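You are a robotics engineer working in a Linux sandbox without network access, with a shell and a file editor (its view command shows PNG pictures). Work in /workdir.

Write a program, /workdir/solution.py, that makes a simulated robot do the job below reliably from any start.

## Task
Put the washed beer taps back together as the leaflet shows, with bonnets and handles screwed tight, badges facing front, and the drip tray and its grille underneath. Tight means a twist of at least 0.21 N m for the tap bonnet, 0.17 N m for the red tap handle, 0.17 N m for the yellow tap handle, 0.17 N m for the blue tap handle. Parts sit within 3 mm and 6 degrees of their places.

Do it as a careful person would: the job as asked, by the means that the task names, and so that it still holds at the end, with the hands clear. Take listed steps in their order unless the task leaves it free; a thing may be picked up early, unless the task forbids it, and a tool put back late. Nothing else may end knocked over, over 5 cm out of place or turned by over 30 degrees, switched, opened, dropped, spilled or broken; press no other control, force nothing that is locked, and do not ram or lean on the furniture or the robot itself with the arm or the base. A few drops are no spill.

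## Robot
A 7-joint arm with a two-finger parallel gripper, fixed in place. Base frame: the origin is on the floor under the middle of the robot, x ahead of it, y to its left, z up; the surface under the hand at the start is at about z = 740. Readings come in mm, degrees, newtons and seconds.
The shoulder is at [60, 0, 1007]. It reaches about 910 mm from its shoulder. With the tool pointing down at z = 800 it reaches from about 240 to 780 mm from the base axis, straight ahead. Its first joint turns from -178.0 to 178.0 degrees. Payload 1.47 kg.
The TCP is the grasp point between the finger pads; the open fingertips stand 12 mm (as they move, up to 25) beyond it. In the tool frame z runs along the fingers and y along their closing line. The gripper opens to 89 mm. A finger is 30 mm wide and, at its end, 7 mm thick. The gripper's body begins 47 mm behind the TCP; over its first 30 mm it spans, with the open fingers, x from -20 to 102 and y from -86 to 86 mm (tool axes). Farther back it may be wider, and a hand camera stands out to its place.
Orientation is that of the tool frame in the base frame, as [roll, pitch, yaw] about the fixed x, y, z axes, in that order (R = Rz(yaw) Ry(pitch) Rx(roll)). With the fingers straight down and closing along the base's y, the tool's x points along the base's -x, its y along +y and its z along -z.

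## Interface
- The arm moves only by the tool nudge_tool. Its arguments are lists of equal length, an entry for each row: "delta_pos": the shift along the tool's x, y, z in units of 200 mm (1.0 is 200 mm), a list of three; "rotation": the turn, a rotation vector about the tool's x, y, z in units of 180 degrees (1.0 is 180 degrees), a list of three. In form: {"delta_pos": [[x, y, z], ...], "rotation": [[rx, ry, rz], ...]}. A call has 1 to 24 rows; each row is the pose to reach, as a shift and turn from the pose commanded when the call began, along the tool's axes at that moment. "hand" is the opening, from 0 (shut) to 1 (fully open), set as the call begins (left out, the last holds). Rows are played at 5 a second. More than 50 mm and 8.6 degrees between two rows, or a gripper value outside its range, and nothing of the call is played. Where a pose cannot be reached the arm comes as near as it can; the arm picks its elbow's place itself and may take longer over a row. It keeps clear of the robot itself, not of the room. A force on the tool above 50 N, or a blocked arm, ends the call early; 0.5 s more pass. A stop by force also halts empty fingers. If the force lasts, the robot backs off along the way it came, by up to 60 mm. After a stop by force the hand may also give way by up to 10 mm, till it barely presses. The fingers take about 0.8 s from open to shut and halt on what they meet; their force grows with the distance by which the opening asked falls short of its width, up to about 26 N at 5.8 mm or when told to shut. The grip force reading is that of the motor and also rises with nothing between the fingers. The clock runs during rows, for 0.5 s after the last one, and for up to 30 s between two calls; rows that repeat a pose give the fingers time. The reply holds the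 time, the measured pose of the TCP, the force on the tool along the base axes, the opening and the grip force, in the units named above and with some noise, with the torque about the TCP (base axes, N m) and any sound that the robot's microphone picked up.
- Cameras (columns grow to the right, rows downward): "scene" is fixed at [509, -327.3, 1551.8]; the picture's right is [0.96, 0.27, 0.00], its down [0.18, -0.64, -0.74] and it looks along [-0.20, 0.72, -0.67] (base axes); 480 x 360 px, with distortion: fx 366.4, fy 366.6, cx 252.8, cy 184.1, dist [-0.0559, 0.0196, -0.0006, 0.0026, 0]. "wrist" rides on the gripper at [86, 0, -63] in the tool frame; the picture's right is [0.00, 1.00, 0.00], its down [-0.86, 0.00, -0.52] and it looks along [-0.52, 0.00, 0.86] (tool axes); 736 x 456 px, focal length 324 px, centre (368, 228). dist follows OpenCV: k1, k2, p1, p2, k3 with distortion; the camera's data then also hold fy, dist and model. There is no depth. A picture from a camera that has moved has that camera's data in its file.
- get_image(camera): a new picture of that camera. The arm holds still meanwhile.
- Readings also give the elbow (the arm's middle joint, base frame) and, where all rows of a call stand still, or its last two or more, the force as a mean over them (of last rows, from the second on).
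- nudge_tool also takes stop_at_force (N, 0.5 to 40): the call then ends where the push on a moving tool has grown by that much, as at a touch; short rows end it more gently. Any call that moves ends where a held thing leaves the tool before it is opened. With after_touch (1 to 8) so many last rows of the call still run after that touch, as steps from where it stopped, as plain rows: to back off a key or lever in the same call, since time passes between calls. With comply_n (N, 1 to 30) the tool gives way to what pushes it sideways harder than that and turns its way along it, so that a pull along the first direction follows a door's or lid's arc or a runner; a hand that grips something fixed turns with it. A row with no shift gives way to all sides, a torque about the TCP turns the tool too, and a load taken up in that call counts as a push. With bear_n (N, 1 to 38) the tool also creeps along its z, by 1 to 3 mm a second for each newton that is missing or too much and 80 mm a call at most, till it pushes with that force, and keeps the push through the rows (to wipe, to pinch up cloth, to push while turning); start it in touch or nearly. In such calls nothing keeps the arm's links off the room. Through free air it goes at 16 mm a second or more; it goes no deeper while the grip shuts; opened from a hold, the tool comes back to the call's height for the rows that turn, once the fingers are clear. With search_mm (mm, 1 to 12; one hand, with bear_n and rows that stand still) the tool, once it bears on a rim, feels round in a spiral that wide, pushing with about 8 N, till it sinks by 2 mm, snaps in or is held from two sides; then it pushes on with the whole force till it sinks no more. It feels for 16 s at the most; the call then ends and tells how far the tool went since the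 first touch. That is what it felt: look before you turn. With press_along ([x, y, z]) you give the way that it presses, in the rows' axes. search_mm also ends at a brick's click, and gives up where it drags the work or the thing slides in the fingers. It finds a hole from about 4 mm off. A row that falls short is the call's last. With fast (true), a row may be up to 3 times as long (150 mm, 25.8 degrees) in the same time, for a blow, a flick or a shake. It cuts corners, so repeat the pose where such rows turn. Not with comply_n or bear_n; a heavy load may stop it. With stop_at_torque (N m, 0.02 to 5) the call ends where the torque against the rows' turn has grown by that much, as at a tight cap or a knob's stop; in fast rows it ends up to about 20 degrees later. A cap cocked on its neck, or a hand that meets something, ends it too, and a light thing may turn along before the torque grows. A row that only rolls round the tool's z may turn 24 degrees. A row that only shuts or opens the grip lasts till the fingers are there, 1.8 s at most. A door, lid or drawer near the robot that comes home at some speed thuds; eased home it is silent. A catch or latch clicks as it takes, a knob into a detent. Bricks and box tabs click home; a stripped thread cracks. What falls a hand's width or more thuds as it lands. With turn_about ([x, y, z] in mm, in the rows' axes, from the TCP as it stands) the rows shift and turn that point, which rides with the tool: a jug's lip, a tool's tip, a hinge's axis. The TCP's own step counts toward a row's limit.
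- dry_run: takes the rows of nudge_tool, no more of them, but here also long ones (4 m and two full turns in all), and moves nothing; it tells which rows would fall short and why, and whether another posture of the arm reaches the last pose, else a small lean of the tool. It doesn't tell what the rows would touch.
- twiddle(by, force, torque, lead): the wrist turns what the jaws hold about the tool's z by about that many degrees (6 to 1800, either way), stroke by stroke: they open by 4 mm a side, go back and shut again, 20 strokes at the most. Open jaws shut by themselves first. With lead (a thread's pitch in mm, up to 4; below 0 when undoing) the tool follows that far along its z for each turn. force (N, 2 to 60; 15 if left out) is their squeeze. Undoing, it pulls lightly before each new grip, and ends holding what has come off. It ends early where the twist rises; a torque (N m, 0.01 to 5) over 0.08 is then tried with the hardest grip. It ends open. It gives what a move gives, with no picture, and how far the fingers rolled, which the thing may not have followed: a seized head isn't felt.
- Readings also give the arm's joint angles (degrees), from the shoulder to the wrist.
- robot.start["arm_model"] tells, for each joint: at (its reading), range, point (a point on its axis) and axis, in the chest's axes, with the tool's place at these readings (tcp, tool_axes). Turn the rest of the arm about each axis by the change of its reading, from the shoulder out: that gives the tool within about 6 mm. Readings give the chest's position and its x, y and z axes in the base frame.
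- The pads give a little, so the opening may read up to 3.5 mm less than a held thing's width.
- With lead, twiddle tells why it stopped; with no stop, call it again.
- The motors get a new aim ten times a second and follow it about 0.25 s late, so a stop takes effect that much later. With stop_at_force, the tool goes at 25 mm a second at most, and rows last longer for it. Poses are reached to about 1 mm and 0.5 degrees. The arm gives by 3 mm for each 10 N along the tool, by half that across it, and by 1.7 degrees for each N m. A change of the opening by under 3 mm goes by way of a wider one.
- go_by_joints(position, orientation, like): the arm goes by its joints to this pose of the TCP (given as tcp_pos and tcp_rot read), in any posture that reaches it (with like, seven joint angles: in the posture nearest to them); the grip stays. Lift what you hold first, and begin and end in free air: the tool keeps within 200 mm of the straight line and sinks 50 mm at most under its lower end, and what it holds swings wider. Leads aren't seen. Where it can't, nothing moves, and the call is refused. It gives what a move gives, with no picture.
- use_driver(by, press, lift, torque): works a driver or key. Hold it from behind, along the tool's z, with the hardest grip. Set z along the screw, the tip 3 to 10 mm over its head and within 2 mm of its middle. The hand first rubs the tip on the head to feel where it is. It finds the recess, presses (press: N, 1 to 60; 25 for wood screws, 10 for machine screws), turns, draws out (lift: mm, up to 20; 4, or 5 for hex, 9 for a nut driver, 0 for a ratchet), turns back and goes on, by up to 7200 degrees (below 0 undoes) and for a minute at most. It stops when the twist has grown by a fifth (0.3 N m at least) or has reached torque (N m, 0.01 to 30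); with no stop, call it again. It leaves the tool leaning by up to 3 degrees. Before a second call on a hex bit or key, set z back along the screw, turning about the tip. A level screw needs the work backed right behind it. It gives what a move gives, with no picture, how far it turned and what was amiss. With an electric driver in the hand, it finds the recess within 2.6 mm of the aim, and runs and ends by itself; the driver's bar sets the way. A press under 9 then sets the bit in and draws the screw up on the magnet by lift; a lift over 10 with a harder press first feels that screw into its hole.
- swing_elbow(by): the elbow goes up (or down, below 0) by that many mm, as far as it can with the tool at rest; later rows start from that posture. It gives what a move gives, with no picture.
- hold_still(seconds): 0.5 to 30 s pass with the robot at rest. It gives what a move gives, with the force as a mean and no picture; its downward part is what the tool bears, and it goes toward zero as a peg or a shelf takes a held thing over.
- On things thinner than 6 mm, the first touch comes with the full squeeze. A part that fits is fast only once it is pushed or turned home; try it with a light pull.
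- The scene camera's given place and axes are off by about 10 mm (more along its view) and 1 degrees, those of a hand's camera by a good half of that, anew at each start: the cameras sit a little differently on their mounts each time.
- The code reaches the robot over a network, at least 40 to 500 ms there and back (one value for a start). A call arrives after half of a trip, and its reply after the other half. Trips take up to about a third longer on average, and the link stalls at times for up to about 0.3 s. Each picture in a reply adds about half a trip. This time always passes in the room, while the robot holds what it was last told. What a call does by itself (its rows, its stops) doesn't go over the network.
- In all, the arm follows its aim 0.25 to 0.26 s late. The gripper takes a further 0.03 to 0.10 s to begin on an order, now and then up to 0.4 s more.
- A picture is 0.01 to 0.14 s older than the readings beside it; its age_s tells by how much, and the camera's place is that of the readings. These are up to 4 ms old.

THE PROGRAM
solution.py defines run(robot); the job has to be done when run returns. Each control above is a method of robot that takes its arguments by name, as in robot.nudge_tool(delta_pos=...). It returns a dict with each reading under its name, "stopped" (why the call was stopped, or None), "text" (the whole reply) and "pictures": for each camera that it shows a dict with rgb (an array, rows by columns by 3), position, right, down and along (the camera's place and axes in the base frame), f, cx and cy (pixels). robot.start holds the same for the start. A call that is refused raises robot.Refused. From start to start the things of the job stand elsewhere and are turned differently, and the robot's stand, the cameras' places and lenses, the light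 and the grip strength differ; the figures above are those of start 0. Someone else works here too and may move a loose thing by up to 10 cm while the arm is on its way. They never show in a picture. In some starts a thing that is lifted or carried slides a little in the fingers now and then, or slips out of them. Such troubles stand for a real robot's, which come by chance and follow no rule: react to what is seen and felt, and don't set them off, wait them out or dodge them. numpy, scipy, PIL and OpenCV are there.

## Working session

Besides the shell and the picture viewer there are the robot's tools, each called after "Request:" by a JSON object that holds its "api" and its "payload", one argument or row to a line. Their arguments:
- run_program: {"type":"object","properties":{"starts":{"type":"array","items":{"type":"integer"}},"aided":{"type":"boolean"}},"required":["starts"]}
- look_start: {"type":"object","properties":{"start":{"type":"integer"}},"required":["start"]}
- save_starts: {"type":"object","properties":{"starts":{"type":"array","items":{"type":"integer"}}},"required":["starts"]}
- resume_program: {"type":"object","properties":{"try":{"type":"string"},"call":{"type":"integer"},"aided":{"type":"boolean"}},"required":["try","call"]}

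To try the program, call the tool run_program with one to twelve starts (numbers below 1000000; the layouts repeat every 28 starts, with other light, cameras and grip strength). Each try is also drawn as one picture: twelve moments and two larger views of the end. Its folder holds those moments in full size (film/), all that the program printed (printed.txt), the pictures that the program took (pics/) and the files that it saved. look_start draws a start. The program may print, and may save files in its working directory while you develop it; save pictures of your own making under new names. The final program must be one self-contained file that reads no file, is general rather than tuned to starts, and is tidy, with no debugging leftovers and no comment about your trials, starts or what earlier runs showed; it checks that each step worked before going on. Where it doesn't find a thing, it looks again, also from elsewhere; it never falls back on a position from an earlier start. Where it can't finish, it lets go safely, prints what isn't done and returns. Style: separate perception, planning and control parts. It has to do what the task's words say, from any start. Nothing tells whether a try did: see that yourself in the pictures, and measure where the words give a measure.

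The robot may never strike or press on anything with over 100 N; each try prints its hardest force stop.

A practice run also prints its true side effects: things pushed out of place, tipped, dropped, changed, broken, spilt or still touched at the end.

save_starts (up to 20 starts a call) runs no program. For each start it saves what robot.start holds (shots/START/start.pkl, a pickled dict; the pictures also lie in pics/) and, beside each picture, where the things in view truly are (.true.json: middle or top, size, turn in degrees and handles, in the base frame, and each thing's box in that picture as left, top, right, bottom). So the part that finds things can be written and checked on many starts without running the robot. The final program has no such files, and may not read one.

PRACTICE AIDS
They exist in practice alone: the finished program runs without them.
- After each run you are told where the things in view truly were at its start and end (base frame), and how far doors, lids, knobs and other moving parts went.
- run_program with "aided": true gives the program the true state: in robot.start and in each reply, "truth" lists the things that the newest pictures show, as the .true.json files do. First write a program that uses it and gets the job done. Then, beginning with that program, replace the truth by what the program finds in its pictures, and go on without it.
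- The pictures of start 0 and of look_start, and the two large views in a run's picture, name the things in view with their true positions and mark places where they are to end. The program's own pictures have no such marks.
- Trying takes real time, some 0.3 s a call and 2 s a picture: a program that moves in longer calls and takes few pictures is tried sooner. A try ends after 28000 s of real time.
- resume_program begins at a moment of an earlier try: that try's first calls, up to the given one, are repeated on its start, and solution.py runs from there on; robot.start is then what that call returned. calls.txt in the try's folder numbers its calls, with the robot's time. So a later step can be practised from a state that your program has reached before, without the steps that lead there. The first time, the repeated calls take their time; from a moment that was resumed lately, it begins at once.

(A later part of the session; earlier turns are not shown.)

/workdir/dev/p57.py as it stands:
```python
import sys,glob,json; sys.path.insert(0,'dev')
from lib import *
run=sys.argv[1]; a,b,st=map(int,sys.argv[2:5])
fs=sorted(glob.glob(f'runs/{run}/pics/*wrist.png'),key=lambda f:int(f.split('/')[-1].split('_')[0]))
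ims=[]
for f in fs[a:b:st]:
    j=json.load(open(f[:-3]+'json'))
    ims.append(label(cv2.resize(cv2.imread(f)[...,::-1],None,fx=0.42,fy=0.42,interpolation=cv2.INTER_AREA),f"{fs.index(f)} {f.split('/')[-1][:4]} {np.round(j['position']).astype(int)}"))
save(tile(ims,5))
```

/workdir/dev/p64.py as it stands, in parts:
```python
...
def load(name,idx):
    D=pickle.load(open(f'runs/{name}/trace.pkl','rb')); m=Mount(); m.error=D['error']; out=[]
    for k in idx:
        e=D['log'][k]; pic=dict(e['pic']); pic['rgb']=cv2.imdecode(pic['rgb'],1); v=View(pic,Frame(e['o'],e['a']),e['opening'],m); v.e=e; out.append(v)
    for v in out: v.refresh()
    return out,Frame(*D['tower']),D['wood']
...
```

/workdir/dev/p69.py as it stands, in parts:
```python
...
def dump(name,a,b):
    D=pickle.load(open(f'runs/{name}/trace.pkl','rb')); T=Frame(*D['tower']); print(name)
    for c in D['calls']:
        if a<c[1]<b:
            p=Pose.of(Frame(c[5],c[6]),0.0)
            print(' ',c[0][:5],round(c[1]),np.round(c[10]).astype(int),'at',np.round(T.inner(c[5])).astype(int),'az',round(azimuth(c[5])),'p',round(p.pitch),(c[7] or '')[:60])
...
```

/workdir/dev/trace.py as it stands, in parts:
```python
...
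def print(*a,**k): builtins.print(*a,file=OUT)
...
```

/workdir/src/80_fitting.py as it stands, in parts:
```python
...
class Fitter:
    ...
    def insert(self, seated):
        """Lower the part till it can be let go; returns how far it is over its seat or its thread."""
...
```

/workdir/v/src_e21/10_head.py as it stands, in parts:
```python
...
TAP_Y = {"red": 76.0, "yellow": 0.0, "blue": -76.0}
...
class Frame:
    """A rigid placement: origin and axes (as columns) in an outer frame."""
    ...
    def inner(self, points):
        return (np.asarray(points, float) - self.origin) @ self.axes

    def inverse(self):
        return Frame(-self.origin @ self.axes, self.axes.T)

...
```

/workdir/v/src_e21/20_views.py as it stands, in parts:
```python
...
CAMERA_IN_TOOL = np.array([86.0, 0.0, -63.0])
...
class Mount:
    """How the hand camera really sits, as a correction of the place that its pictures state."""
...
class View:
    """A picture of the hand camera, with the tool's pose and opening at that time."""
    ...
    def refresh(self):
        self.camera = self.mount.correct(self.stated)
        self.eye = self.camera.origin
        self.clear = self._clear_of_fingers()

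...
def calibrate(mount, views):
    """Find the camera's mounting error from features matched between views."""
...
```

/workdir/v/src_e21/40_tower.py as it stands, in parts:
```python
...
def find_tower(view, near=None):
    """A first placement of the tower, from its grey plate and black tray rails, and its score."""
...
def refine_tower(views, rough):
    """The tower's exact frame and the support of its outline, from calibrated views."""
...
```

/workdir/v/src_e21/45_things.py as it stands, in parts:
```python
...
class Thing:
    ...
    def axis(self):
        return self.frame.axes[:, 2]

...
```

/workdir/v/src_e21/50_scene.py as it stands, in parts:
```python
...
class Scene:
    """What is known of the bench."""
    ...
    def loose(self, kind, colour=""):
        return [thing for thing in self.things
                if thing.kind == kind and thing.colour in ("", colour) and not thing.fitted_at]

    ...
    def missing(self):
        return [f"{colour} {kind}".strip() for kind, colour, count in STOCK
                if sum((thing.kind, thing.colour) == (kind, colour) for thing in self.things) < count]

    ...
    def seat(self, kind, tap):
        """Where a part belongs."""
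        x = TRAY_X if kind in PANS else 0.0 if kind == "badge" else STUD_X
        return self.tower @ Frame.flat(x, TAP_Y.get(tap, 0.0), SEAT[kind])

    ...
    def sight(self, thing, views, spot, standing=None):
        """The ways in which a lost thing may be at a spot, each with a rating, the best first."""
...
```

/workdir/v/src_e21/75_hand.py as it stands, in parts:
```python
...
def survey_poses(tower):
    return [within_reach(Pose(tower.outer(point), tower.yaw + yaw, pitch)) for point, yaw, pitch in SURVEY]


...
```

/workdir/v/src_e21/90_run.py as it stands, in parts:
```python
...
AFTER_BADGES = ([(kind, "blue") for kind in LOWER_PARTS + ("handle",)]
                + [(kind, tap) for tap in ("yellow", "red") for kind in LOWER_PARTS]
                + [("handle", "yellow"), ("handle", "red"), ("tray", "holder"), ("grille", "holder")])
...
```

View /workdir/v/b.png

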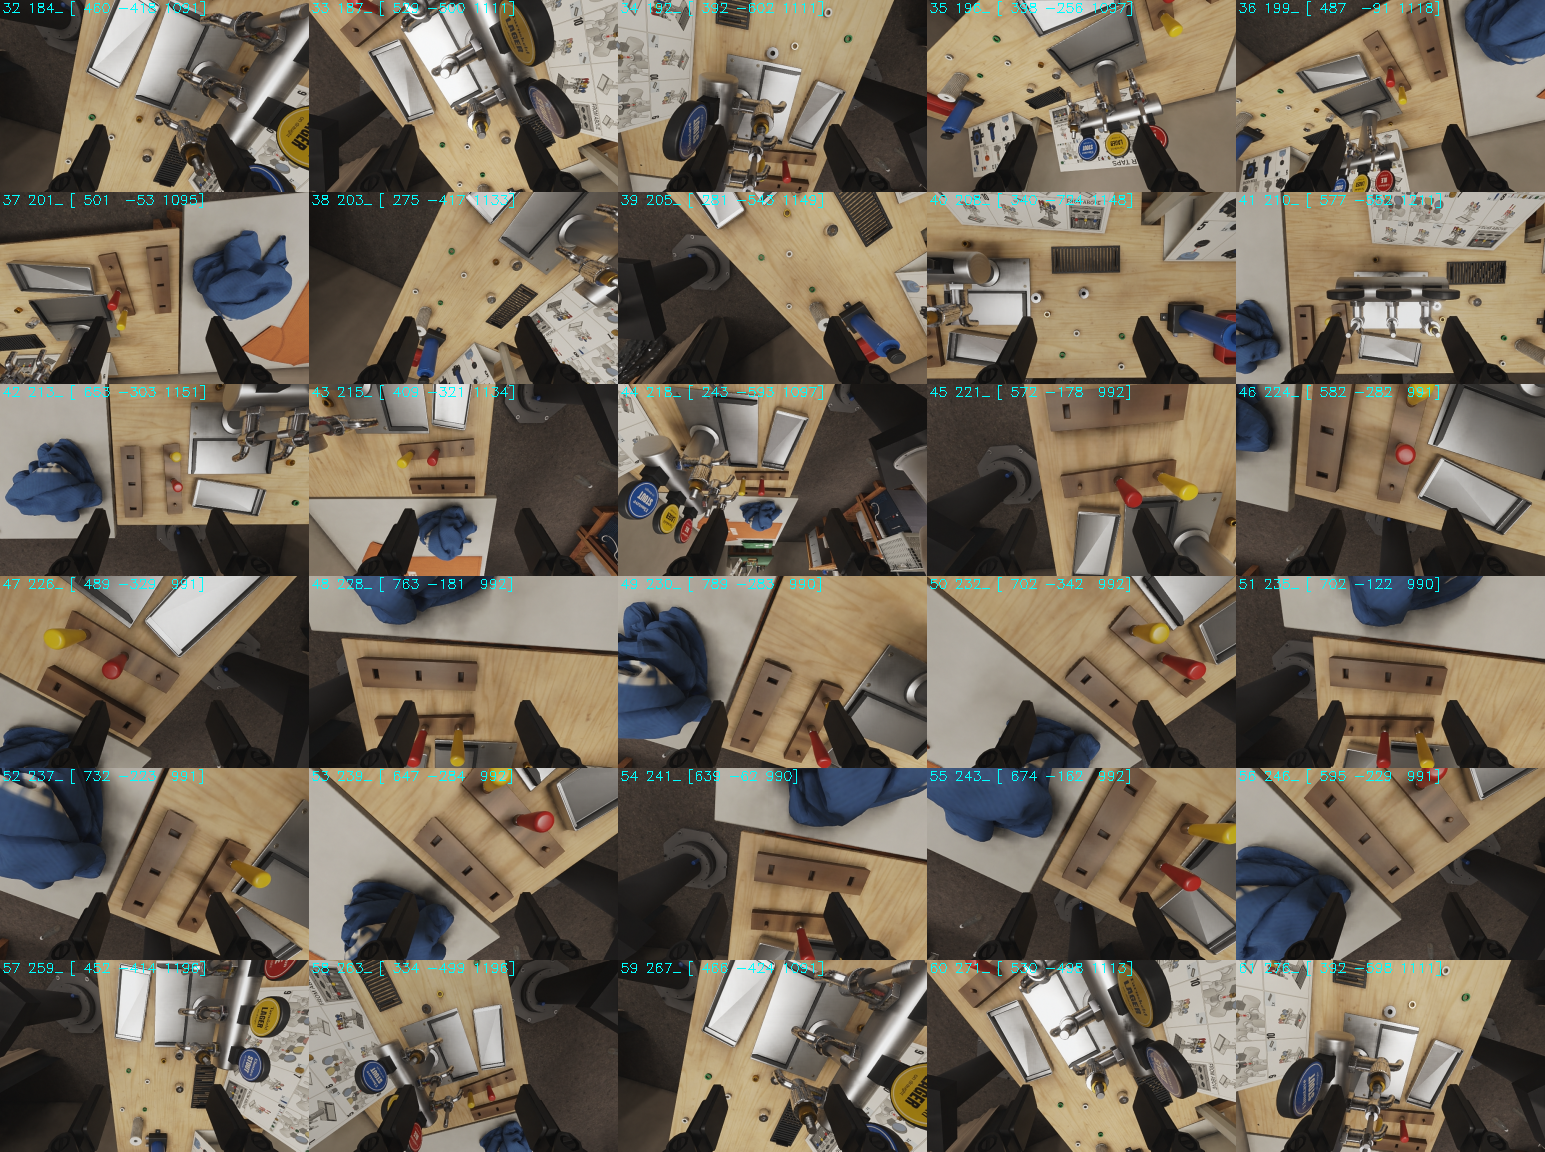

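View /workdir/v/a.png

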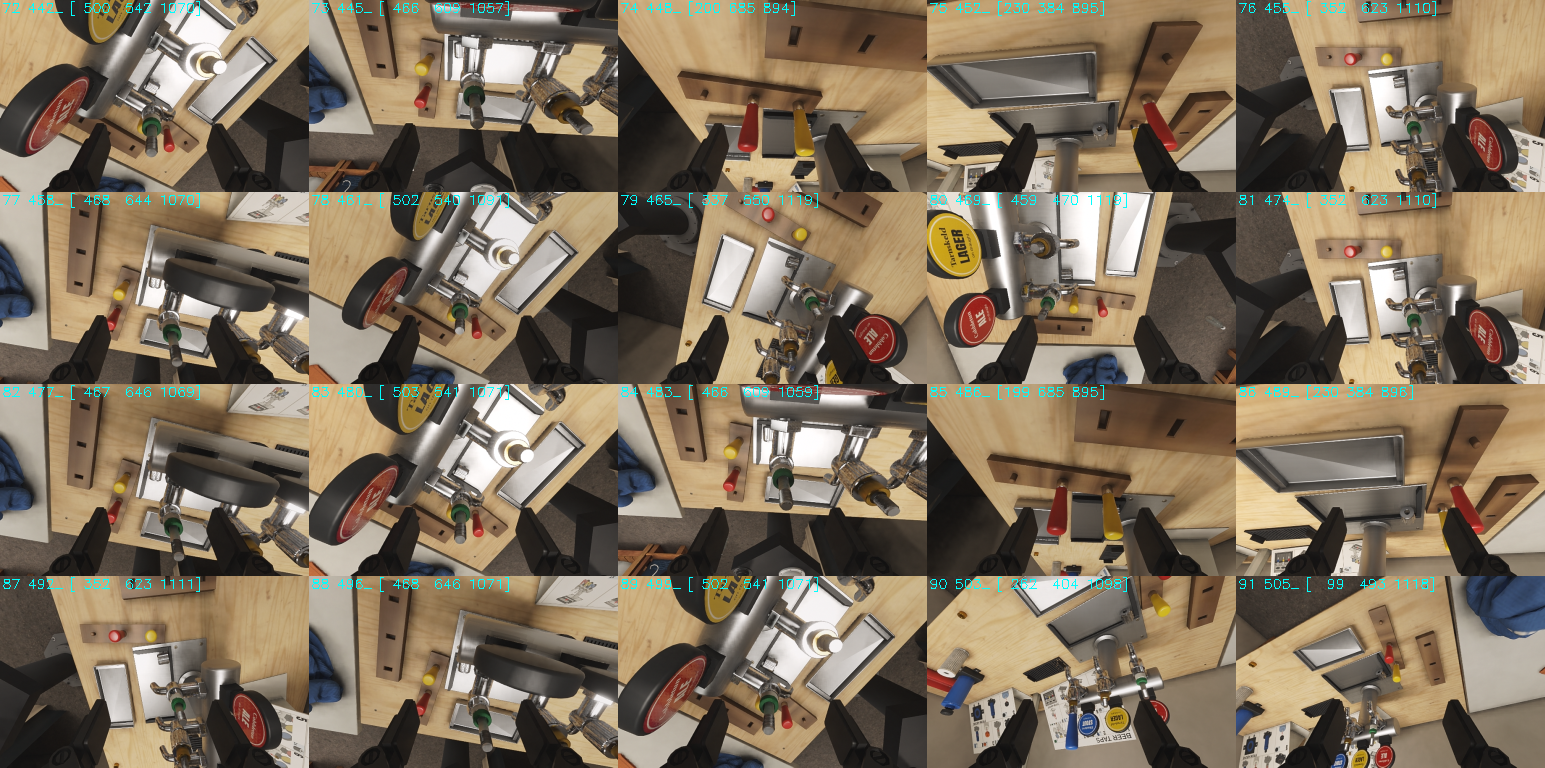

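```bash
cd /workdir && cat src/65_grips.py && sed -n 82,135p src/60_reach.py && grep -n "def tower_solids" -A22 src/*.py
```

```text
# ======================================================================================
# Planning: how to hold the things
# ======================================================================================

WIDTH = {"washer": 19.0, "seal": 19.0, "collar": 19.0, "bonnet": 30.0, "handle": 25.0, "badge": 58.0,
         "tray": TRAY_WALL, "grille": 2 * FIN_HALF[1]}
PLAY = {"washer": 12.0, "seal": 12.0, "collar": 12.0, "bonnet": 12.0, "handle": 14.0, "badge": 10.0,
        "tray": 20.0, "grille": 18.0}
HOVER = {"washer": 24.0, "seal": 24.0, "collar": 24.0, "bonnet": 34.0, "handle": 36.0, "badge": 55.0,
         "tray": 38.0, "grille": 32.0}
PITCHES = {"ring": (0, -10, -20, -30, -40, -44, -48, -51, -54, -58, -62),
           "bonnet": (0, -8, -16, -24, -34, -45, -55, -62), "handle": (0, -8, -16, -24, -32, -40, -50),
           "badge": (-30, -20, -40, -10, -50, -60), "tray": (0,), "grille": (-55, -50, -60)}
TURNING_PITCHES = (-62, -55, -45, -30, 0, 12, 20, 28, 36)
PAD_HALF, TIP_LIFT, TRAY_STAGE = 15.0, 1.5, 28.0


@dataclass
class Grip:
    """Where the tool shuts on a thing, how wide and from how high it comes, and what speaks against it.

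    After a rough grip, it is not known how the thing sits in the fingers.
    """
    pose: Pose
    opening: float
    hover: float
    cost: float = 0.0
    rough: bool = False


def pinch(point, yaw, pitch, width, along=0.0):
    """The pose with a point between the fingertips' edges, so far along them from their middles."""
    axes = Pose(point, yaw, pitch).axes
    return unwound(Pose(point - fingertip_depth(width) * axes[:, 2] - along * axes[:, 0], yaw, pitch))


def lowest_fingertip(pose, width):
    corners = [(x, y, fingertip_depth(width)) for x in (-PAD_HALF, PAD_HALF) for y in (-width / 2 - 7, width / 2 + 7)]
    return pose.frame.outer(corners)[:, 2].min()


def faces_robot(frame):
    """Whether a frame's -x side is the one that is nearer to the robot."""
    return abs(wrap(frame.yaw - azimuth(frame.origin))) < 90


def ring_grips(thing, pitch, cramped):
    width, opening, hover = WIDTH[thing.kind], WIDTH[thing.kind] + PLAY[thing.kind], HOVER[thing.kind]
    slope = np.radians(max(abs(pitch), 0.1))
    from_corner = np.clip(1.6 / np.tan(slope) - 0.9, 0.0, PAD_HALF)
    ways = [(TIP_LIFT, from_corner - PAD_HALF, opening, 0.0)]
    if cramped:
        ways = [(TIP_LIFT, from_corner - PAD_HALF, width + 7, 1.5),
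                (PLATE_TOP + TIP_LIFT, from_corner - PAD_HALF, opening - 3, 14.0 - HEIGHT[thing.kind])]
        ways += [(TIP_LIFT, along, opening - 3, 1.0) for along in (-10.0, 10.0) if pitch == 0]
    return [Grip(pinch(thing.frame.outer((lift + from_corner * np.sin(slope)) * UP), yaw, pitch, width, along),
                 wide, hover - 10 * cramped, cost)
            for lift, along, wide, cost in ways for yaw in range(0, 360, 5 if cramped else 10)]


def knob_grips(thing, pitch, cramped):
    """For a handle that stands, or a bonnet on either of its ends."""
    kind, width = thing.kind, WIDTH[thing.kind]
    height = {"bonnet": max(12.0, 5.0 + PAD_HALF * np.sin(np.radians(abs(pitch)))), "handle": 62.0}[kind]
    point = thing.middle + (height - HEIGHT[kind] / 2) * UP
    return [Grip(pinch(point, yaw, pitch, width), width + PLAY[kind] - 5 * cramped,
                 HOVER[kind] - 10 * cramped, 1.5 * cramped) for yaw in range(0, 360, 10)]


def badge_grips(thing, pitch, cramped):
    """Across the disc, from the side of its face; if cramped, also along a slanted diameter."""
    level = pinch(np.zeros(3), 180, pitch, WIDTH["badge"])
    level = level.shifted(7.0 * level.axes[:, 2]).frame
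    return [Grip(unwound(Pose.of(thing.frame @ Frame(BADGE_CENTRE * UP, turn_by([slant, 0, 0])) @ level, 0.0)),
                 WIDTH["badge"] + PLAY["badge"], HOVER["badge"] - 25 * cramped,
                 0.05 * abs(slant) + 0.02 * abs(pitch + 30))
            for slant in (range(-40, 41, 10) if cramped else [0])]


def pan_grips(thing, pitch, cramped):
    """The tray by its front wall, the grille by one of its fins."""
    kind, frame, width = thing.kind, thing.frame, WIDTH[thing.kind]
    opening = width + PLAY[kind] - 10 * cramped
    if not faces_robot(frame):
        frame = frame @ Frame.flat(0, 0, 0, 180)
    if kind == "tray":
        wall = frame.outer((TRAY_WALL / 2 - TRAY_HALF[0], 0, 8.0))
        return [Grip(pinch(wall, frame.yaw + turn, pitch, width), opening, HOVER[kind]) for turn in (-90, 90)]
    corners = [frame.outer((-6, y, GRILLE_TOP + TIP_LIFT)) for y in (-FIN_Y, FIN_Y)]
    return [Grip(replace(pinch(corner, frame.yaw - 180, pitch, width, -PAD_HALF), bent_up=True), opening, HOVER[kind])
            for corner in corners]


def lying_grips(thing, pitch, cramped):
    """Across a thing that lies on its side, leaning along it, with the pads' low corners beside it."""
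    kind, width = thing.kind, WIDTH[thing.kind]
    spot = thing.frame.outer({"handle": 64.0, "badge": BADGE_CENTRE}.get(kind, HEIGHT[kind] / 2) * UP)
    rise = {"handle": 11.5, "badge": BADGE_HALF}.get(kind, width / 2) - TIP_LIFT
    slope, side = np.radians(max(abs(pitch), 0.1)), np.copysign(1.0, pitch)
    ahead, behind = min(rise / np.tan(slope), 2 * PAD_HALF * np.cos(slope)), rise * np.tan(slope)
    lifts = [0.0] + [lift for lift in (3.5, 7.0) if cramped and lift < rise - 0.5]
    slants, tilt = [0], np.eye(3)
    if kind == "badge":
        slants = range(-45, 46, 15)
        tilt = Rotation.align_vectors([np.sign(thing.frame.axes[2, 0]) * thing.frame.axes[:, 0]], [UP])[0].as_matrix()
    found = []
    for slant, end, lift in product(slants, (0, 180), lifts):
        yaw = bearing(thing.axis @ tilt) + slant + end
        level = pinch((lift - rise) * UP - side * (ahead - behind) / 2 * heading(yaw),
                      yaw, pitch, width, side * PAD_HALF)
        found.append(Grip(unwound(Pose.of(Frame(spot, tilt) @ level.frame, 0.0)), width + 14 - 7 * cramped,
                          2 * rise + 18 - 8 * cramped, 0.4 * lift + 0.04 * abs(slant) + 1.5 * cramped))
    return found


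def grips(thing, pitch, cramped=False):
    """Ways to hold a thing with this pitch; if cramped, ways that need less room."""
    if thing.lying:
        return lying_grips(thing, pitch, cramped)
    kinds = {"bonnet": knob_grips, "handle": knob_grips, "badge": badge_grips, "tray": pan_grips, "grille": pan_grips}
    return kinds.get(thing.kind, ring_grips)(thing, pitch, cramped)


# ======================================================================================
# Planning: how to bring the things to their seats
# ======================================================================================

YAW_STEP, LONGEST_STROKE, SHORTEST_STROKE = 10, 180, 50
ENOUGH, STEEPEST = 7.0, 66.0
TIPPING_LEAN, TIPPING_COST, TURNING_COST, NO_PLAN = 16, 18.0, 40.0, 100.0


@dataclass
class Placing:
    """A tool pose with the part on its seat, and how far it can be screwed from there."""
    pose: Pose
    score: float
    stroke: float = 0.0


def for_a_while(items, seconds):
    """The items, for as long as the work on them has taken no more than so many seconds."""
    end = time.process_time() + seconds
    return takewhile(lambda _: time.process_time() < end, items)


def hold_of(thing, pose):
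    """A thing's frame in the tool's frame.

    The pads square a round thing. Of a ring's two like ends, the one at the hand is its top.
    """
    held = replace(thing, frame=pose.frame.inverse() @ thing.frame)
    if thing.kind in RINGS + SCREWED and abs(held.axis[1]) < 0.9:
        held = held.pointing(held.axis * [1, 0, 1])
    return (held.reversed if thing.kind in RINGS and held.axis[2] > 0 else held).frame


def seating(seat, held, bent_up=False):
    """The tool pose that puts a held thing on a seat."""
    return unwound(Pose.of(seat @ held.inverse(), 0.0, bent_up))


def lean_at(seat, held):
    """How far from upright the tool is when it puts a held thing on a seat."""
    return np.degrees(np.arccos(np.clip(-(seat @ held.inverse()).axes[2, 2], -1.0, 1.0)))


def entry_height(kind):
    """How far over its seat a part is brought before it is lowered."""
    return {"badge": 32.0, "tray": 26.0, "grille": 22.0}.get(kind, STUD_TOP + 17.0 - SEAT[kind])


def plan_placing(scene, thing, tap, pose):
    """The best way to seat a thing that the tool holds from this pose, or None."""
    kind, held, seat = thing.kind, hold_of(thing, pose), scene.seat(thing.kind, tap)
    room = Room(scene.solids(thing, None if kind == "badge" else tap), scene.floor, WIDTH[kind] + PLAY[kind] / 2)
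    if lean_at(seat, held) > STEEPEST:
        return None

    def clearance(seated):
        return min(ENOUGH, room.clearance(*(seated.raised(share * entry_height(kind)) for share in (0, 0.5, 1))))

    if kind in ("badge", "tray", "grille"):
        flip = 180.0 * (kind != "badge" and not faces_robot(thing.frame))
        seat = seat @ Frame.flat(-TRAY_STAGE * (kind == "tray"), 0, 0, flip)
        options = [Placing(seated, clearance(seated))
                   for seated in (seating(seat, held, bent) for bent in (pose.bent_up, True))]
        return next((option for option in options if option.score > -1.5), None)

    middle = seating(seat, held)
    middle = middle.turned_about(seat.origin, azimuth(seat.origin) - 180 - middle.yaw)
    poses = [middle.turned_about(seat.origin, turn) for turn in range(170, -171, -YAW_STEP)]
    gaps = np.array([clearance(seated) for seated in poses])
    options = []
    for first, seated in enumerate(poses):
        if gaps[first] > 0.5:
            options.append(Placing(seated, gaps[first] - 0.004 * abs(seated.yaw - pose.yaw) - 6.0 * (kind in SCREWED)))
        for stroke in range(SHORTEST_STROKE, LONGEST_STROKE + 1, YAW_STEP) if kind in SCREWED else ():
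            swept = gaps[first:first + stroke // YAW_STEP + 1]
            if len(swept) > stroke // YAW_STEP and swept.min() > 1.0:
                off_middle = abs(seated.yaw - stroke / 2 - middle.yaw)
                options.append(Placing(seated, swept.min() / 2 + 0.025 * stroke - 0.002 * off_middle, stroke))
    return max(options, key=lambda option: option.score, default=None)


def lean_cost(thing, pitch):
    if thing.lying or thing.kind in ("badge", "grille"):
        return 0.0
    return (0.12 if thing.kind in SCREWED else 0.06) * abs(pitch)


def free_grips(scene, thing, pitch, cramped, either_bend=False):
    """The grips with this pitch that nothing is in the way of, the best first."""
    solids, found = scene.solids(thing) + thing.solids[1:] * (thing.kind == "badge"), []
    room, width = lru_cache(lambda opening: Room(solids, scene.floor, opening)), WIDTH[thing.kind]
    for grip in grips(thing, pitch, cramped):
        if either_bend and postured(grip.pose) is not grip.pose:
            grip = replace(grip, pose=postured(grip.pose), cost=grip.cost + 3.0)
        gap = room(grip.opening).clearance(*(grip.pose.raised(share * grip.hover) for share in (0, 0.5, 1.1)))
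        if (gap > 0.3 and lowest_fingertip(grip.pose, width) > scene.floor + 0.3
                and room(width).clearance(grip.pose) > -1.0):
            posture = Posture.of(grip.pose)
            strain = 0.004 * abs(posture.twist + 60) + 0.1 * max(posture.stretch - 620, 0)
            squeeze = max(ENOUGH - gap, 0) + 0.05 * np.clip(20 - room(grip.opening).headroom(grip.pose), 0, 30)
            misses = sum(abs(wrap(missed.yaw - grip.pose.yaw, 180)) < 2 * near
                         and abs(missed.pitch - grip.pose.pitch) < near
                         for missed in thing.missed_grips for near in (1, 12))
            found.append(replace(grip, cost=grip.cost + squeeze + strain + lean_cost(thing, pitch) + 4.0 * misses))
    return sorted(found, key=lambda grip: grip.cost)


def plan_transfer(scene, thing, tap):
    """The best grip for taking a loose thing straight to its seat, or None."""
    kind, best = thing.kind, None
    if thing.overturned:
        return None
    for cramped in (False, True):
        for pitch in TURNING_PITCHES if thing.lying else PITCHES["ring" if kind in RINGS else kind]:
            if best and best.cost < lean_cost(thing, pitch) + 1.0 + 4.0 * cramped:
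                break
            alike = not thing.lying and kind in RINGS + SCREWED
            for grip in free_grips(scene, thing, pitch, cramped)[:1 if alike else None]:
                placing = plan_placing(scene, thing, tap, grip.pose)
                if placing:
                    grip.cost += max(ENOUGH - placing.score, 0) / 2 + 3.0 * (placing.pose.bent_up != grip.pose.bent_up)
                    best = grip if best is None or grip.cost < best.cost else best
    return best


def plan_regrip(scene, thing, tap):
    """The best way to take hold of a part that is on its stud, and to turn it if it is screwed; or None."""
    options = []
    for pitch in PITCHES["ring"][:2] if thing.kind in RINGS else PITCHES[thing.kind][:5]:
        placing = plan_placing(scene, thing, tap, grips(thing, pitch)[0].pose)
        if placing and (placing.stroke or thing.kind in RINGS):
            options.append(replace(placing, score=placing.score - 1.5 * lean_cost(thing, pitch)))
    return max(options, key=lambda option: option.score, default=None)


def plan_pusher(scene, tray):
    """The pose from which the shut fingertips push the tray home; it leans away from the spouts."""
    tower, room = scene.tower, Room(scene.solids(tray), scene.floor, 0.0)
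    start = tower.outer((TRAY_X - TRAY_HALF[0] - TRAY_STAGE - 20, 0, 12 + fingertip_depth(0)))
    poses = [unwound(Pose(start, tower.yaw - 90, pitch, 15.0)) for pitch in (0, -12, 12, -20, 20, -28, 28)]
    return max(poses, key=lambda pose: min(1.0, room.clearance(pose, pose.raised(35),
                                                               pose.shifted(33 * tower.axes[:, 0]))))


def plan_badges(scene):
    """The order of the badges in which they are least in each other's way."""
    @lru_cache
    def cost(colour, before):
        supposed = scene
        for other in before:
            for badge in supposed.loose("badge", other):
                supposed, _ = supposed.supposing(badge, scene.seat("badge", other), other)
        grip = next((plan_transfer(supposed, badge, colour) for badge in supposed.loose("badge", colour)), None)
        return grip.cost if grip else NO_PLAN

    return min(permutations(TAP_Y),
               key=lambda order: sum(cost(colour, frozenset(order[:i])) ** 2 for i, colour in enumerate(order)))


def bench_poses(thing, held):
    """Tool poses over the origin at which a held thing can be let go, those that overturn it last.

    A badge may also be stood on its foot, leaning so that it will tip onto its back.
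    """
    upright, found = np.degrees(np.arctan2(-held.axes[0, 2], -held.axes[2, 2])), []
    for turn in (0, 90, -90, 180) + (TIPPING_LEAN, -TIPPING_LEAN) * (thing.kind == "badge"):
        tool = Pose(np.zeros(3), 0.0, wrap(upright + turn))
        rest = replace(thing, frame=tool.frame @ held)
        stable = {"badge": abs(turn) == 90 or rest.tipping, "handle": rest.axis[2] > -0.5, "bonnet": True}
        if stable.get(thing.kind, rest.lying or rest.axis[2] > 0) and -64 < tool.pitch < 45:
            balls = np.vstack([solid.balls(2.0) for solid in rest.solids])
            found.append((rest.overturned,
                          tool.shifted(-rest.middle * [1, 1, 0] - np.min(balls[:, 2] - balls[:, 3]) * UP)))
    return [tool for _, tool in sorted(found, key=lambda entry: entry[0])]


def stopovers(scene, thing, held):
    """Tool poses at which a held thing is set down in its rack or on the bench."""
    if thing.kind == "badge":
        slots = [slot @ Frame.flat(0, 0, 0, flip) for slot in scene.free_slots(thing) for flip in (0, 180)]
        yield from (seating(slot, held) for slot in slots if lean_at(slot, held) < 80)
    for tool, spot, yaw in product(bench_poses(thing, held), scene.free_spots(thing), range(0, 360, 30)):
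        yield unwound(tool.shifted(spot).turned_about(spot, azimuth(spot) - 180 + yaw))


def onward_cost(scene, thing, tap):
    """What it takes to get a thing from a stopover to its seat. To be turned over, it needs a flat grip."""
    if thing.tipping:
        return TIPPING_COST
    if thing.overturned:
        flat = free_grips(scene, thing, min(TURNING_PITCHES), False, either_bend=True)
        turning = (grip for grip in flat if len(bench_poses(thing, hold_of(thing, grip.pose))) > 1)
        return next((TURNING_COST + grip.cost for grip in turning), NO_PLAN)
    grip = plan_transfer(scene, thing, tap)
    return grip.cost if grip else NO_PLAN


def plan_stopover(scene, thing, tap, pose):
    """Where to set a held thing down, scored by how easily it then gets to its seat; or None."""
    held, options = hold_of(thing, pose), []
    load = [solid.within(held) for solid in thing.body if thing.kind in PANS]
    room = Room(scene.solids(thing), scene.floor, WIDTH[thing.kind] + 8, load)
    for rest in for_a_while(stopovers(scene, thing, held), 8.0):
        rest = postured(replace(rest, bent_up=pose.bent_up))
        gap = room.clearance(*(rest.raised(rise) for rise in (0.5, 20, 40)))
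        if gap > 0.5:
            cost = onward_cost(*scene.supposing(thing, rest.frame @ held), tap) + 2.0 * (rest.bent_up != pose.bent_up)
            options.append(Placing(rest, min(gap - ENOUGH, 0) - cost))
            if options[-1].score > -9.0 or sum(option.score > -NO_PLAN for option in options) > 3:
                break
    return max(options, key=lambda option: option.score, default=None)


def plan_detour(scene, thing, tap):
    """A grip for moving or turning a thing that can't be taken straight to its seat, or None."""
    options, tried = [], 6 if thing.kind == "badge" else 2 if thing.lying else 1
    for cramped, pitch in for_a_while(product((False, True), TURNING_PITCHES), 45.0):
        for grip in for_a_while(free_grips(scene, thing, pitch, cramped, either_bend=True)[:tried], 8.0):
            stopover = plan_stopover(scene, thing, tap, grip.pose)
            options += [replace(grip, cost=grip.cost - stopover.score)] if stopover else []
        if any(grip.cost < TIPPING_COST for grip in options):
            break
    return min(options, key=lambda grip: grip.cost, default=None)


def plan_clearing(scene, thing, _tap):
    """A rough grip for taking a thing that has rolled into a tight place into the open, or None."""
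    if not thing.lying or thing.kind not in RINGS + SCREWED:
        return None
    options, long = [], thing.kind == "handle"
    for shift, turn in product((15, 30, 45) if long else [0], [0] if long else range(15, 180, 15)):
        change = thing.pivot @ Frame(-shift * thing.axis, turn_z(turn)) @ thing.pivot.inverse()
        supposed = scene.supposing(thing, change @ thing.frame)
        across = np.abs(heading(turn)) @ (WIDTH[thing.kind], HEIGHT[thing.kind], 0)
        options += [replace(grip, cost=grip.cost + 0.05 * abs(wrap(turn, 90)) + 0.05 * shift, rough=True)
                    for cramped, pitch in product((False, True), TURNING_PITCHES)
                    for grip in free_grips(*supposed, pitch, cramped, either_bend=True) if grip.opening > across + 6]
    return min(options, key=lambda grip: grip.cost, default=None)


    fingers, rest = [], []
    for side in (-1, 1):
        fingers += [Solid.block((-15.5, 15.5), (side * gap, side * (gap + 7)), (tip - 16, tip)).balls(7),
                    Solid.block((-16, 16), (side * gap, side * (gap + 14)), (tip - 48, tip - 15)).balls(7)]
        rest.append(Solid.block((-15, 15), (side * (gap - 8), side * (gap + 42)), (-70, tip - 52)).balls(15))
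    rest += [Solid.block((-20, 20), (-50, 50), (-90, -47)).balls(20),
             Solid.block((-37, 37), (-50, 50), (-160, -80)).balls(37),
             Solid.block((-56, -26), (-17, 17), (-116, -80)).balls(15),
             Solid.block((70, 102), (-13, 13), (-94, -62)).balls(13),
             Solid.block((30, 80), (-13, 13), (-115, -80)).balls(13),
             Solid.rod((0, 0, -140), (0, 0, -300), 43).balls(43)]
    return np.vstack(fingers) + [0, 0, 0, 1.0], np.vstack(rest) + [0, 0, 0, 5.0]


class Room:
    """Tells how clear the hand, what it holds and the forearm are of the bench and of some solids."""

    def __init__(self, solids, floor, opening, load=()):
        self.space, self.floor = Space(solids), floor
        fingers, rest = hand_balls(round(opening))
        self.low = np.vstack([fingers] + [solid.balls(13) for solid in load])
        self.hand = np.vstack([self.low, rest])

    def clearance(self, *poses, strict=True):
        """The least clearance at these poses. The fingers and their load may touch the bench."""
        balls = []
        for pose in poses:
            posture = Posture.of(pose)
            if strict and not posture.possible:
                return OUT_OF_REACH
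            balls.append(np.vstack([np.column_stack([pose.frame.outer(self.hand[:, :3]), self.hand[:, 3]]),
                                    posture.balls]))
        balls = np.array(balls)
        least = min(AMPLE, (balls[:, len(self.low):, 2] - balls[:, len(self.low):, 3]).min() - self.floor)
        for group in np.split(balls, [len(self.low), len(self.hand)], axis=1):
            distances = self.space.distance(group[..., :3], AMPLE + group[..., 3].max())
            least = min(least, (distances - group[..., 3]).min())
        return float(least)

    def allows(self, start, end, least):
        """Whether the straight way between two poses keeps this clearance."""
        turn = abs(end.yaw - start.yaw) + 2 * np.hypot(end.pitch - start.pitch, end.roll - start.roll)
        count = int(np.linalg.norm(end.point - start.point) / 14 + turn / 8) + 1
        poses = [start.towards(end, (i + 1) / (count + 1)) for i in range(count)]
        stride = count // 4 + 1
        strict = Posture.of(start).possible
        return all(self.clearance(*poses[first::stride], strict=strict) >= least for first in range(stride))

    def headroom(self, pose):
        return self.clearance(*(pose.raised(rise) for rise in (70, 140, 210, 280)), strict=False)

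    def roomy(self, pose):
        return self.clearance(pose, strict=False) > 30.0 and self.headroom(pose) > 14.0

src/40_tower.py:27:def tower_solids(tower, but_stud=None):
src/40_tower.py-28-    solids = [Solid.block(PLATE_X, (-PLATE_Y, PLATE_Y), (0, PLATE_TOP + 0.5)),
src/40_tower.py-29-              Solid.block(RAIL_X, (-RAIL_Y[1], RAIL_Y[1]), (0, RAIL_TOP)),
src/40_tower.py-30-              Solid.rod((0, 0, 0), (0, 0, 14), 40.0), Solid.rod((0, 0, 0), (0, 0, BAR_HEIGHT), COLUMN_RADIUS),
src/40_tower.py-31-              Solid.rod((0, -BAR_HALF, BAR_HEIGHT), (0, BAR_HALF, BAR_HEIGHT), BAR_RADIUS)]
src/40_tower.py-32-    for side in (-1, 1):
src/40_tower.py-33-        solids.append(Solid.block((PLATE_X[0], RAIL_X[1]), (side * RAIL_Y[0], side * (RAIL_Y[1] + 4)), (0, RAIL_TOP)))
src/40_tower.py-34-    for tap, y in TAP_Y.items():
src/40_tower.py-35-        half_x, half_y = SOCKET_HALF
src/40_tower.py-36-        solids += [Solid.block((-half_x, half_x), (y - half_y, y + half_y), (BAR_HEIGHT, SOCKET_TOP)),
src/40_tower.py-37-                   Solid.rod((0, y, BAR_HEIGHT), (-40, y, BAR_HEIGHT), 17.0),
src/40_tower.py-38-                   Solid.rod((0, y, BAR_HEIGHT), (STUD_X - 16, y, BAR_HEIGHT), 13.0),
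src/40_tower.py-39-                   Solid.rod((STUD_X - 8, y, BAR_HEIGHT), (SPOUT_X, y, SPOUT_HEIGHT + 16), 9.0),
src/40_tower.py-40-                   Solid.rod((SPOUT_X, y, SPOUT_HEIGHT), (SPOUT_X, y, SPOUT_HEIGHT + 22), 8.0)]
src/40_tower.py-41-        if tap != but_stud:
src/40_tower.py-42-            solids += [Solid.rod((STUD_X, y, BAR_HEIGHT), (STUD_X, y, NECK_TOP), 10.0),
src/40_tower.py-43-                       Solid.rod((STUD_X, y, NECK_TOP), (STUD_X, y, STUD_TOP), STUD_RADIUS)]
src/40_tower.py-44-    return [solid.within(tower) for solid in solids]
src/40_tower.py-45-
src/40_tower.py-46-
src/40_tower.py-47-def find_tower(view, near=None):
src/40_tower.py-48-    """A first placement of the tower, from its grey plate and black tray rails, and its score."""
src/40_tower.py-49-    if near is None:
```

```bash
cd /workdir && sed -n 1,58p src/50_scene.py; sed -n 118,128p src/47_fallen.py; cat > dev/real.py <<'E'
import sys,glob,json,os; sys.path.insert(0,'dev')
from lib import *
def realviews(run,opening=89.0):
    fs=sorted(glob.glob(f'runs/{run}/pics/*wrist.png'),key=lambda f:int(f.split('/')[-1].split('_')[0]))
    m=Mount(); V=[]
    cam=Frame(CAMERA_IN_TOOL,Rotation.from_matrix(np.array([[0,1,0],[-0.857,0,-0.515],[-0.515,0,0.857]]).T).as_matrix())
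    for f in fs:
        j=json.load(open(f[:-3]+'json')); j['rgb']=cv2.imread(f)[...,::-1]
        st=Frame(np.array(j['position'],float),Rotation.from_matrix(np.array([j['right'],j['down'],j['along']]).T).as_matrix())
        V.append(View(j,st@cam.inverse(),opening,m))
    return V
def realscene(V):
    for n in range(1,7):
        rough,score=find_tower(V[n])
        if score>0.75: break
    views=V[1:n+11]
    calibrate(V[0].mount,views)
    for v in V: v.refresh()
    tower,s=refine_tower(views[-10:],rough)
    return Scene(tower,survey_poses(rough),views[-10:])
E
python dev/p57.py 042_start1031 27 32 1
```

```text
# ======================================================================================
# Perception: the whole scene
# ======================================================================================

WORK_X, WORK_Y = (-345.0, 150.0), (-490.0, 350.0)
STOCK = ([(kind, "", 3) for kind in RINGS + ("bonnet",)] + [("tray", "", 1), ("grille", "", 1)]
         + [(kind, colour, 1) for kind in COLOURED for colour in TAP_Y])


class Scene:
    """What is known of the bench."""

    def __init__(self, tower, survey, views):
        self.tower, self.floor = tower, tower.origin[2]
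        self.survey, self.first_views = survey, views
        colours = [wood_colour(view, Plan(tower, WORK_X, WORK_Y, 4.0), 0.3) for view in views]
        self.wood = np.median([colour for colour in colours if colour is not None], axis=0)
        self.leaflet = leaflet_solid(find_leaflet(views, self.wood, tower)[0])
        self.things, self.first_things, self.lost, self.clutter, self.spots, self.slots = [], [], [], [], [], []
        self.take_stock(views)
        self.first_things = [copy(thing) for thing in self.things]

    def loose(self, kind, colour=""):
        return [thing for thing in self.things
                if thing.kind == kind and thing.colour in ("", colour) and not thing.fitted_at]

    def fitted(self, kind, tap):
        return next((thing for thing in self.things if (thing.kind, thing.fitted_at) == (kind, tap)), None)

    def missing(self):
        return [f"{colour} {kind}".strip() for kind, colour, count in STOCK
                if sum((thing.kind, thing.colour) == (kind, colour) for thing in self.things) < count]

    def lose(self, thing, checked=False):
        """A thing is no longer where it was taken to be; if that was checked, the place stays in doubt."""
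        thing.fitted_at = ""
        thing.false_places += (thing.middle,) * checked
        self.things.remove(thing)
        self.lost.append(thing)

    def seat(self, kind, tap):
        """Where a part belongs."""
        x = TRAY_X if kind in PANS else 0.0 if kind == "badge" else STUD_X
        return self.tower @ Frame.flat(x, TAP_Y.get(tap, 0.0), SEAT[kind])

    def solids(self, without=None, at_tap=None):
        """All obstacles but one thing, and but the stud that is being worked on with its parts."""
        things = [thing for thing in self.things
                  if thing is not without and (thing.fitted_at != at_tap or thing.kind == "badge")]
        return (tower_solids(self.tower, at_tap) + [self.leaflet] + self.clutter
                + [solid for thing in things for solid in thing.solids])

    def supposing(self, thing, frame, fitted_at=""):
        """Copies of the scene and of one of its things, with that thing elsewhere."""
        scene, moved = copy(self), replace(thing, frame=frame, fitted_at=fitted_at)
        scene.things = [moved if other is thing else other for other in self.things]
        return scene, moved

    return (thing.reversed if reverse else thing) if right else None


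def over_seat(thing, views, seat):
    """A part on the upright through its seat, at the height that the views bear out best, and its support."""
    top = 14.0 if thing.kind == "badge" else STUD_TOP - SEAT[thing.kind]
    fits = [refined(replace(thing, frame=seat @ Frame.flat(0, 0, rise)), views, "z")
            for rise in np.arange(0, top + 2, 3.0)]
    return max(fits, key=lambda fit: fit[1] - 0.002 * abs(seat.inner(fit[0].frame.origin)[2]))
```

View /workdir/v/a.png

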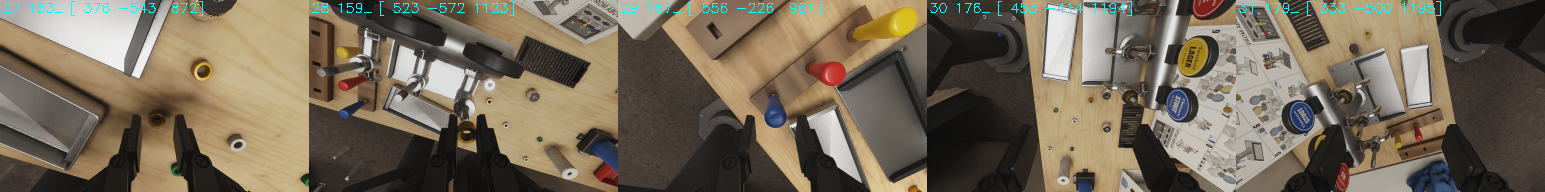

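```bash
cd /workdir && sed -n 166,177p runs/042_start1031/calls.txt | tr '\n' ';'; cat > dev/p70.py <<'E'
from real import *
import lib
V=realviews('042_start1028'); t=time.time(); S=realscene(V); print(time.time()-t, S.missing(), S.tower.origin, S.tower.yaw)
for kind,tap in [("badge",c) for c in TAP_Y]+AFTER_BADGES[:11]:
    L=S.loose(kind,tap); th=L[0]; th.frame=S.seat(kind,tap); th.fitted_at=tap
b=S.loose('bonnet')[0]
spot=np.array([418,571,S.floor])
for f,r in S.sight(b,V[74:79],spot): print(S.tower.inner(f.middle),f.axis@S.tower.axes,r)
f,r=next(S.sight(b,V[74:79],spot)); b.frame=f.frame
for t in S.things: print(t.name,t.fitted_at,S.tower.inner(t.middle))
S.first_views=[]
pickle.dump(S,open('dev/cache/s1028.pkl','wb'))
for p in (plan_transfer,plan_detour,plan_clearing):
    t=time.time(); print(p.__name__,p(S,b,'red'),time.time()-t)
E
PYTHONPATH=dev python dev/p70.py; sed -n 1,200p src/15_solids.py | grep -n "class \|def " ; python - <<'E'
import pickle,numpy as np
s=pickle.load(open('/workdir/shots/0/start.pkl','rb')); print(s['arm_model'])
E
```

```text
166 355.4 s get_image;167 358.9 s nudge_tool;168 359.0 s get_image;169 362.6 s nudge_tool;170 362.7 s get_image;171 365.9 s nudge_tool;172 366.9 s swing_elbow;173 367.1 s get_image;174 369.8 s nudge_tool;175 369.9 s get_image;176 372.5 s nudge_tool;177 372.6 s get_image;2:class Solid:
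9:    def block(cls, x, y, z):
14:    def rod(cls, start, end, radius):
19:    def within(self, frame):
22:    def balls(self, largest):
34:class Space:
37:    def __init__(self, solids):
43:    def distance(self, points, limit):
52:        def corner(a, b):
{'at': [61.27, 2.61, 0.14, 86.69, 0.01, 90.69, -118.55], 'range': [[-175.0, 175.0], [-116.0, 118.0], [-175.0, 175.0], [-3.0, 181.0], [-175.0, 175.0], [-95.0, 178.0], [-175.0, 175.0]], 'point': [[60.0, 0.0, 0.0], [60.0, 0.0, 0.0], [66.4, 11.7, 292.7], [91.5, 57.8, 290.3], [255.0, 357.6, 372.0], [255.0, 357.6, 372.0], [291.3, 424.4, 275.0]], 'axis': [[0.0, 0.0, 1.0], [-0.8769, 0.4807, 0.0], [0.0219, 0.04, 0.999], [-0.8781, 0.4786, 0.0001], [0.4785, 0.878, 0.0122], [-0.8781, 0.4786, 0.0003], [-0.0002, 0.0003, -1.0]], 'slides': [False, False, False, False, False, False, False], 'tcp': [291.3, 424.5, 125.2], 'tool_axes': [[-1.0, 0.0008, 0.0002], [0.0008, 1.0, 0.0003], [-0.0002, 0.0003, -1.0]]}Traceback (most recent call last):
  File "/workdir/dev/p70.py", line 1, in <module>
    from real import *
  File "/workdir/dev/real.py", line 2, in <module>
    from lib import *
  File "/workdir/dev/lib.py", line 2, in <module>
    import numpy as np,cv2
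ModuleNotFoundError: No module named 'cv2'
```

```bash
cd /workdir && sed -n 136,152p runs/042_start1031/calls.txt | tr '\n' ';'; python dev/p70.py
```

```text
136 287.6 s get_image;137 290.1 s nudge_tool;138 291.6 s nudge_tool;139 293.8 s nudge_tool;140 297.4 s nudge_tool;141 298.8 s nudge_tool;142 301.5 s nudge_tool;143 303.2 s nudge_tool;144 303.3 s get_image;145 308.6 s nudge_tool;146 310.5 s nudge_tool;147 310.6 s get_image;148 315.1 s nudge_tool;149 318.9 s nudge_tool;150 320.3 s nudge_tool;151 320.4 s get_image;152 322.3 s nudge_tool;9.490409851074219 [] [537.36 559.8  740.99] 45.03155912618222
[-77.79  90.22  19.85] [-1.   -0.07  0.  ] 0.6002522
seal blue [-72. -76. 224.]
seal yellow [-72.   0. 224.]
seal red [-72.  76. 224.]
collar blue [-72. -76. 237.]
red handle  [-174.66  168.62   56.  ]
collar yellow [-72.   0. 237.]
bonnet blue [-72. -76. 216.]
grille  [  16.46 -284.07   11.  ]
washer blue [-72. -76. 215.]
bonnet yellow [-72.   0. 216.]
blue handle blue [-72. -76. 285.]
collar  [-287.43 -238.75    6.  ]
washer yellow [-72.   0. 215.]
yellow handle  [-100.64  158.94   56.  ]
washer red [-72.  76. 215.]
bonnet  [-77.79  90.22  19.85]
tray  [-234.06  -14.88   12.  ]
blue badge blue [  0. -76. 253.]
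yellow badge yellow [  0.   0. 253.]
red badge red [ -0.  76. 253.]
plan_transfer None 0.07394933700561523
plan_detour None 0.1058347225189209
plan_clearing None 1.3187229633331299
```

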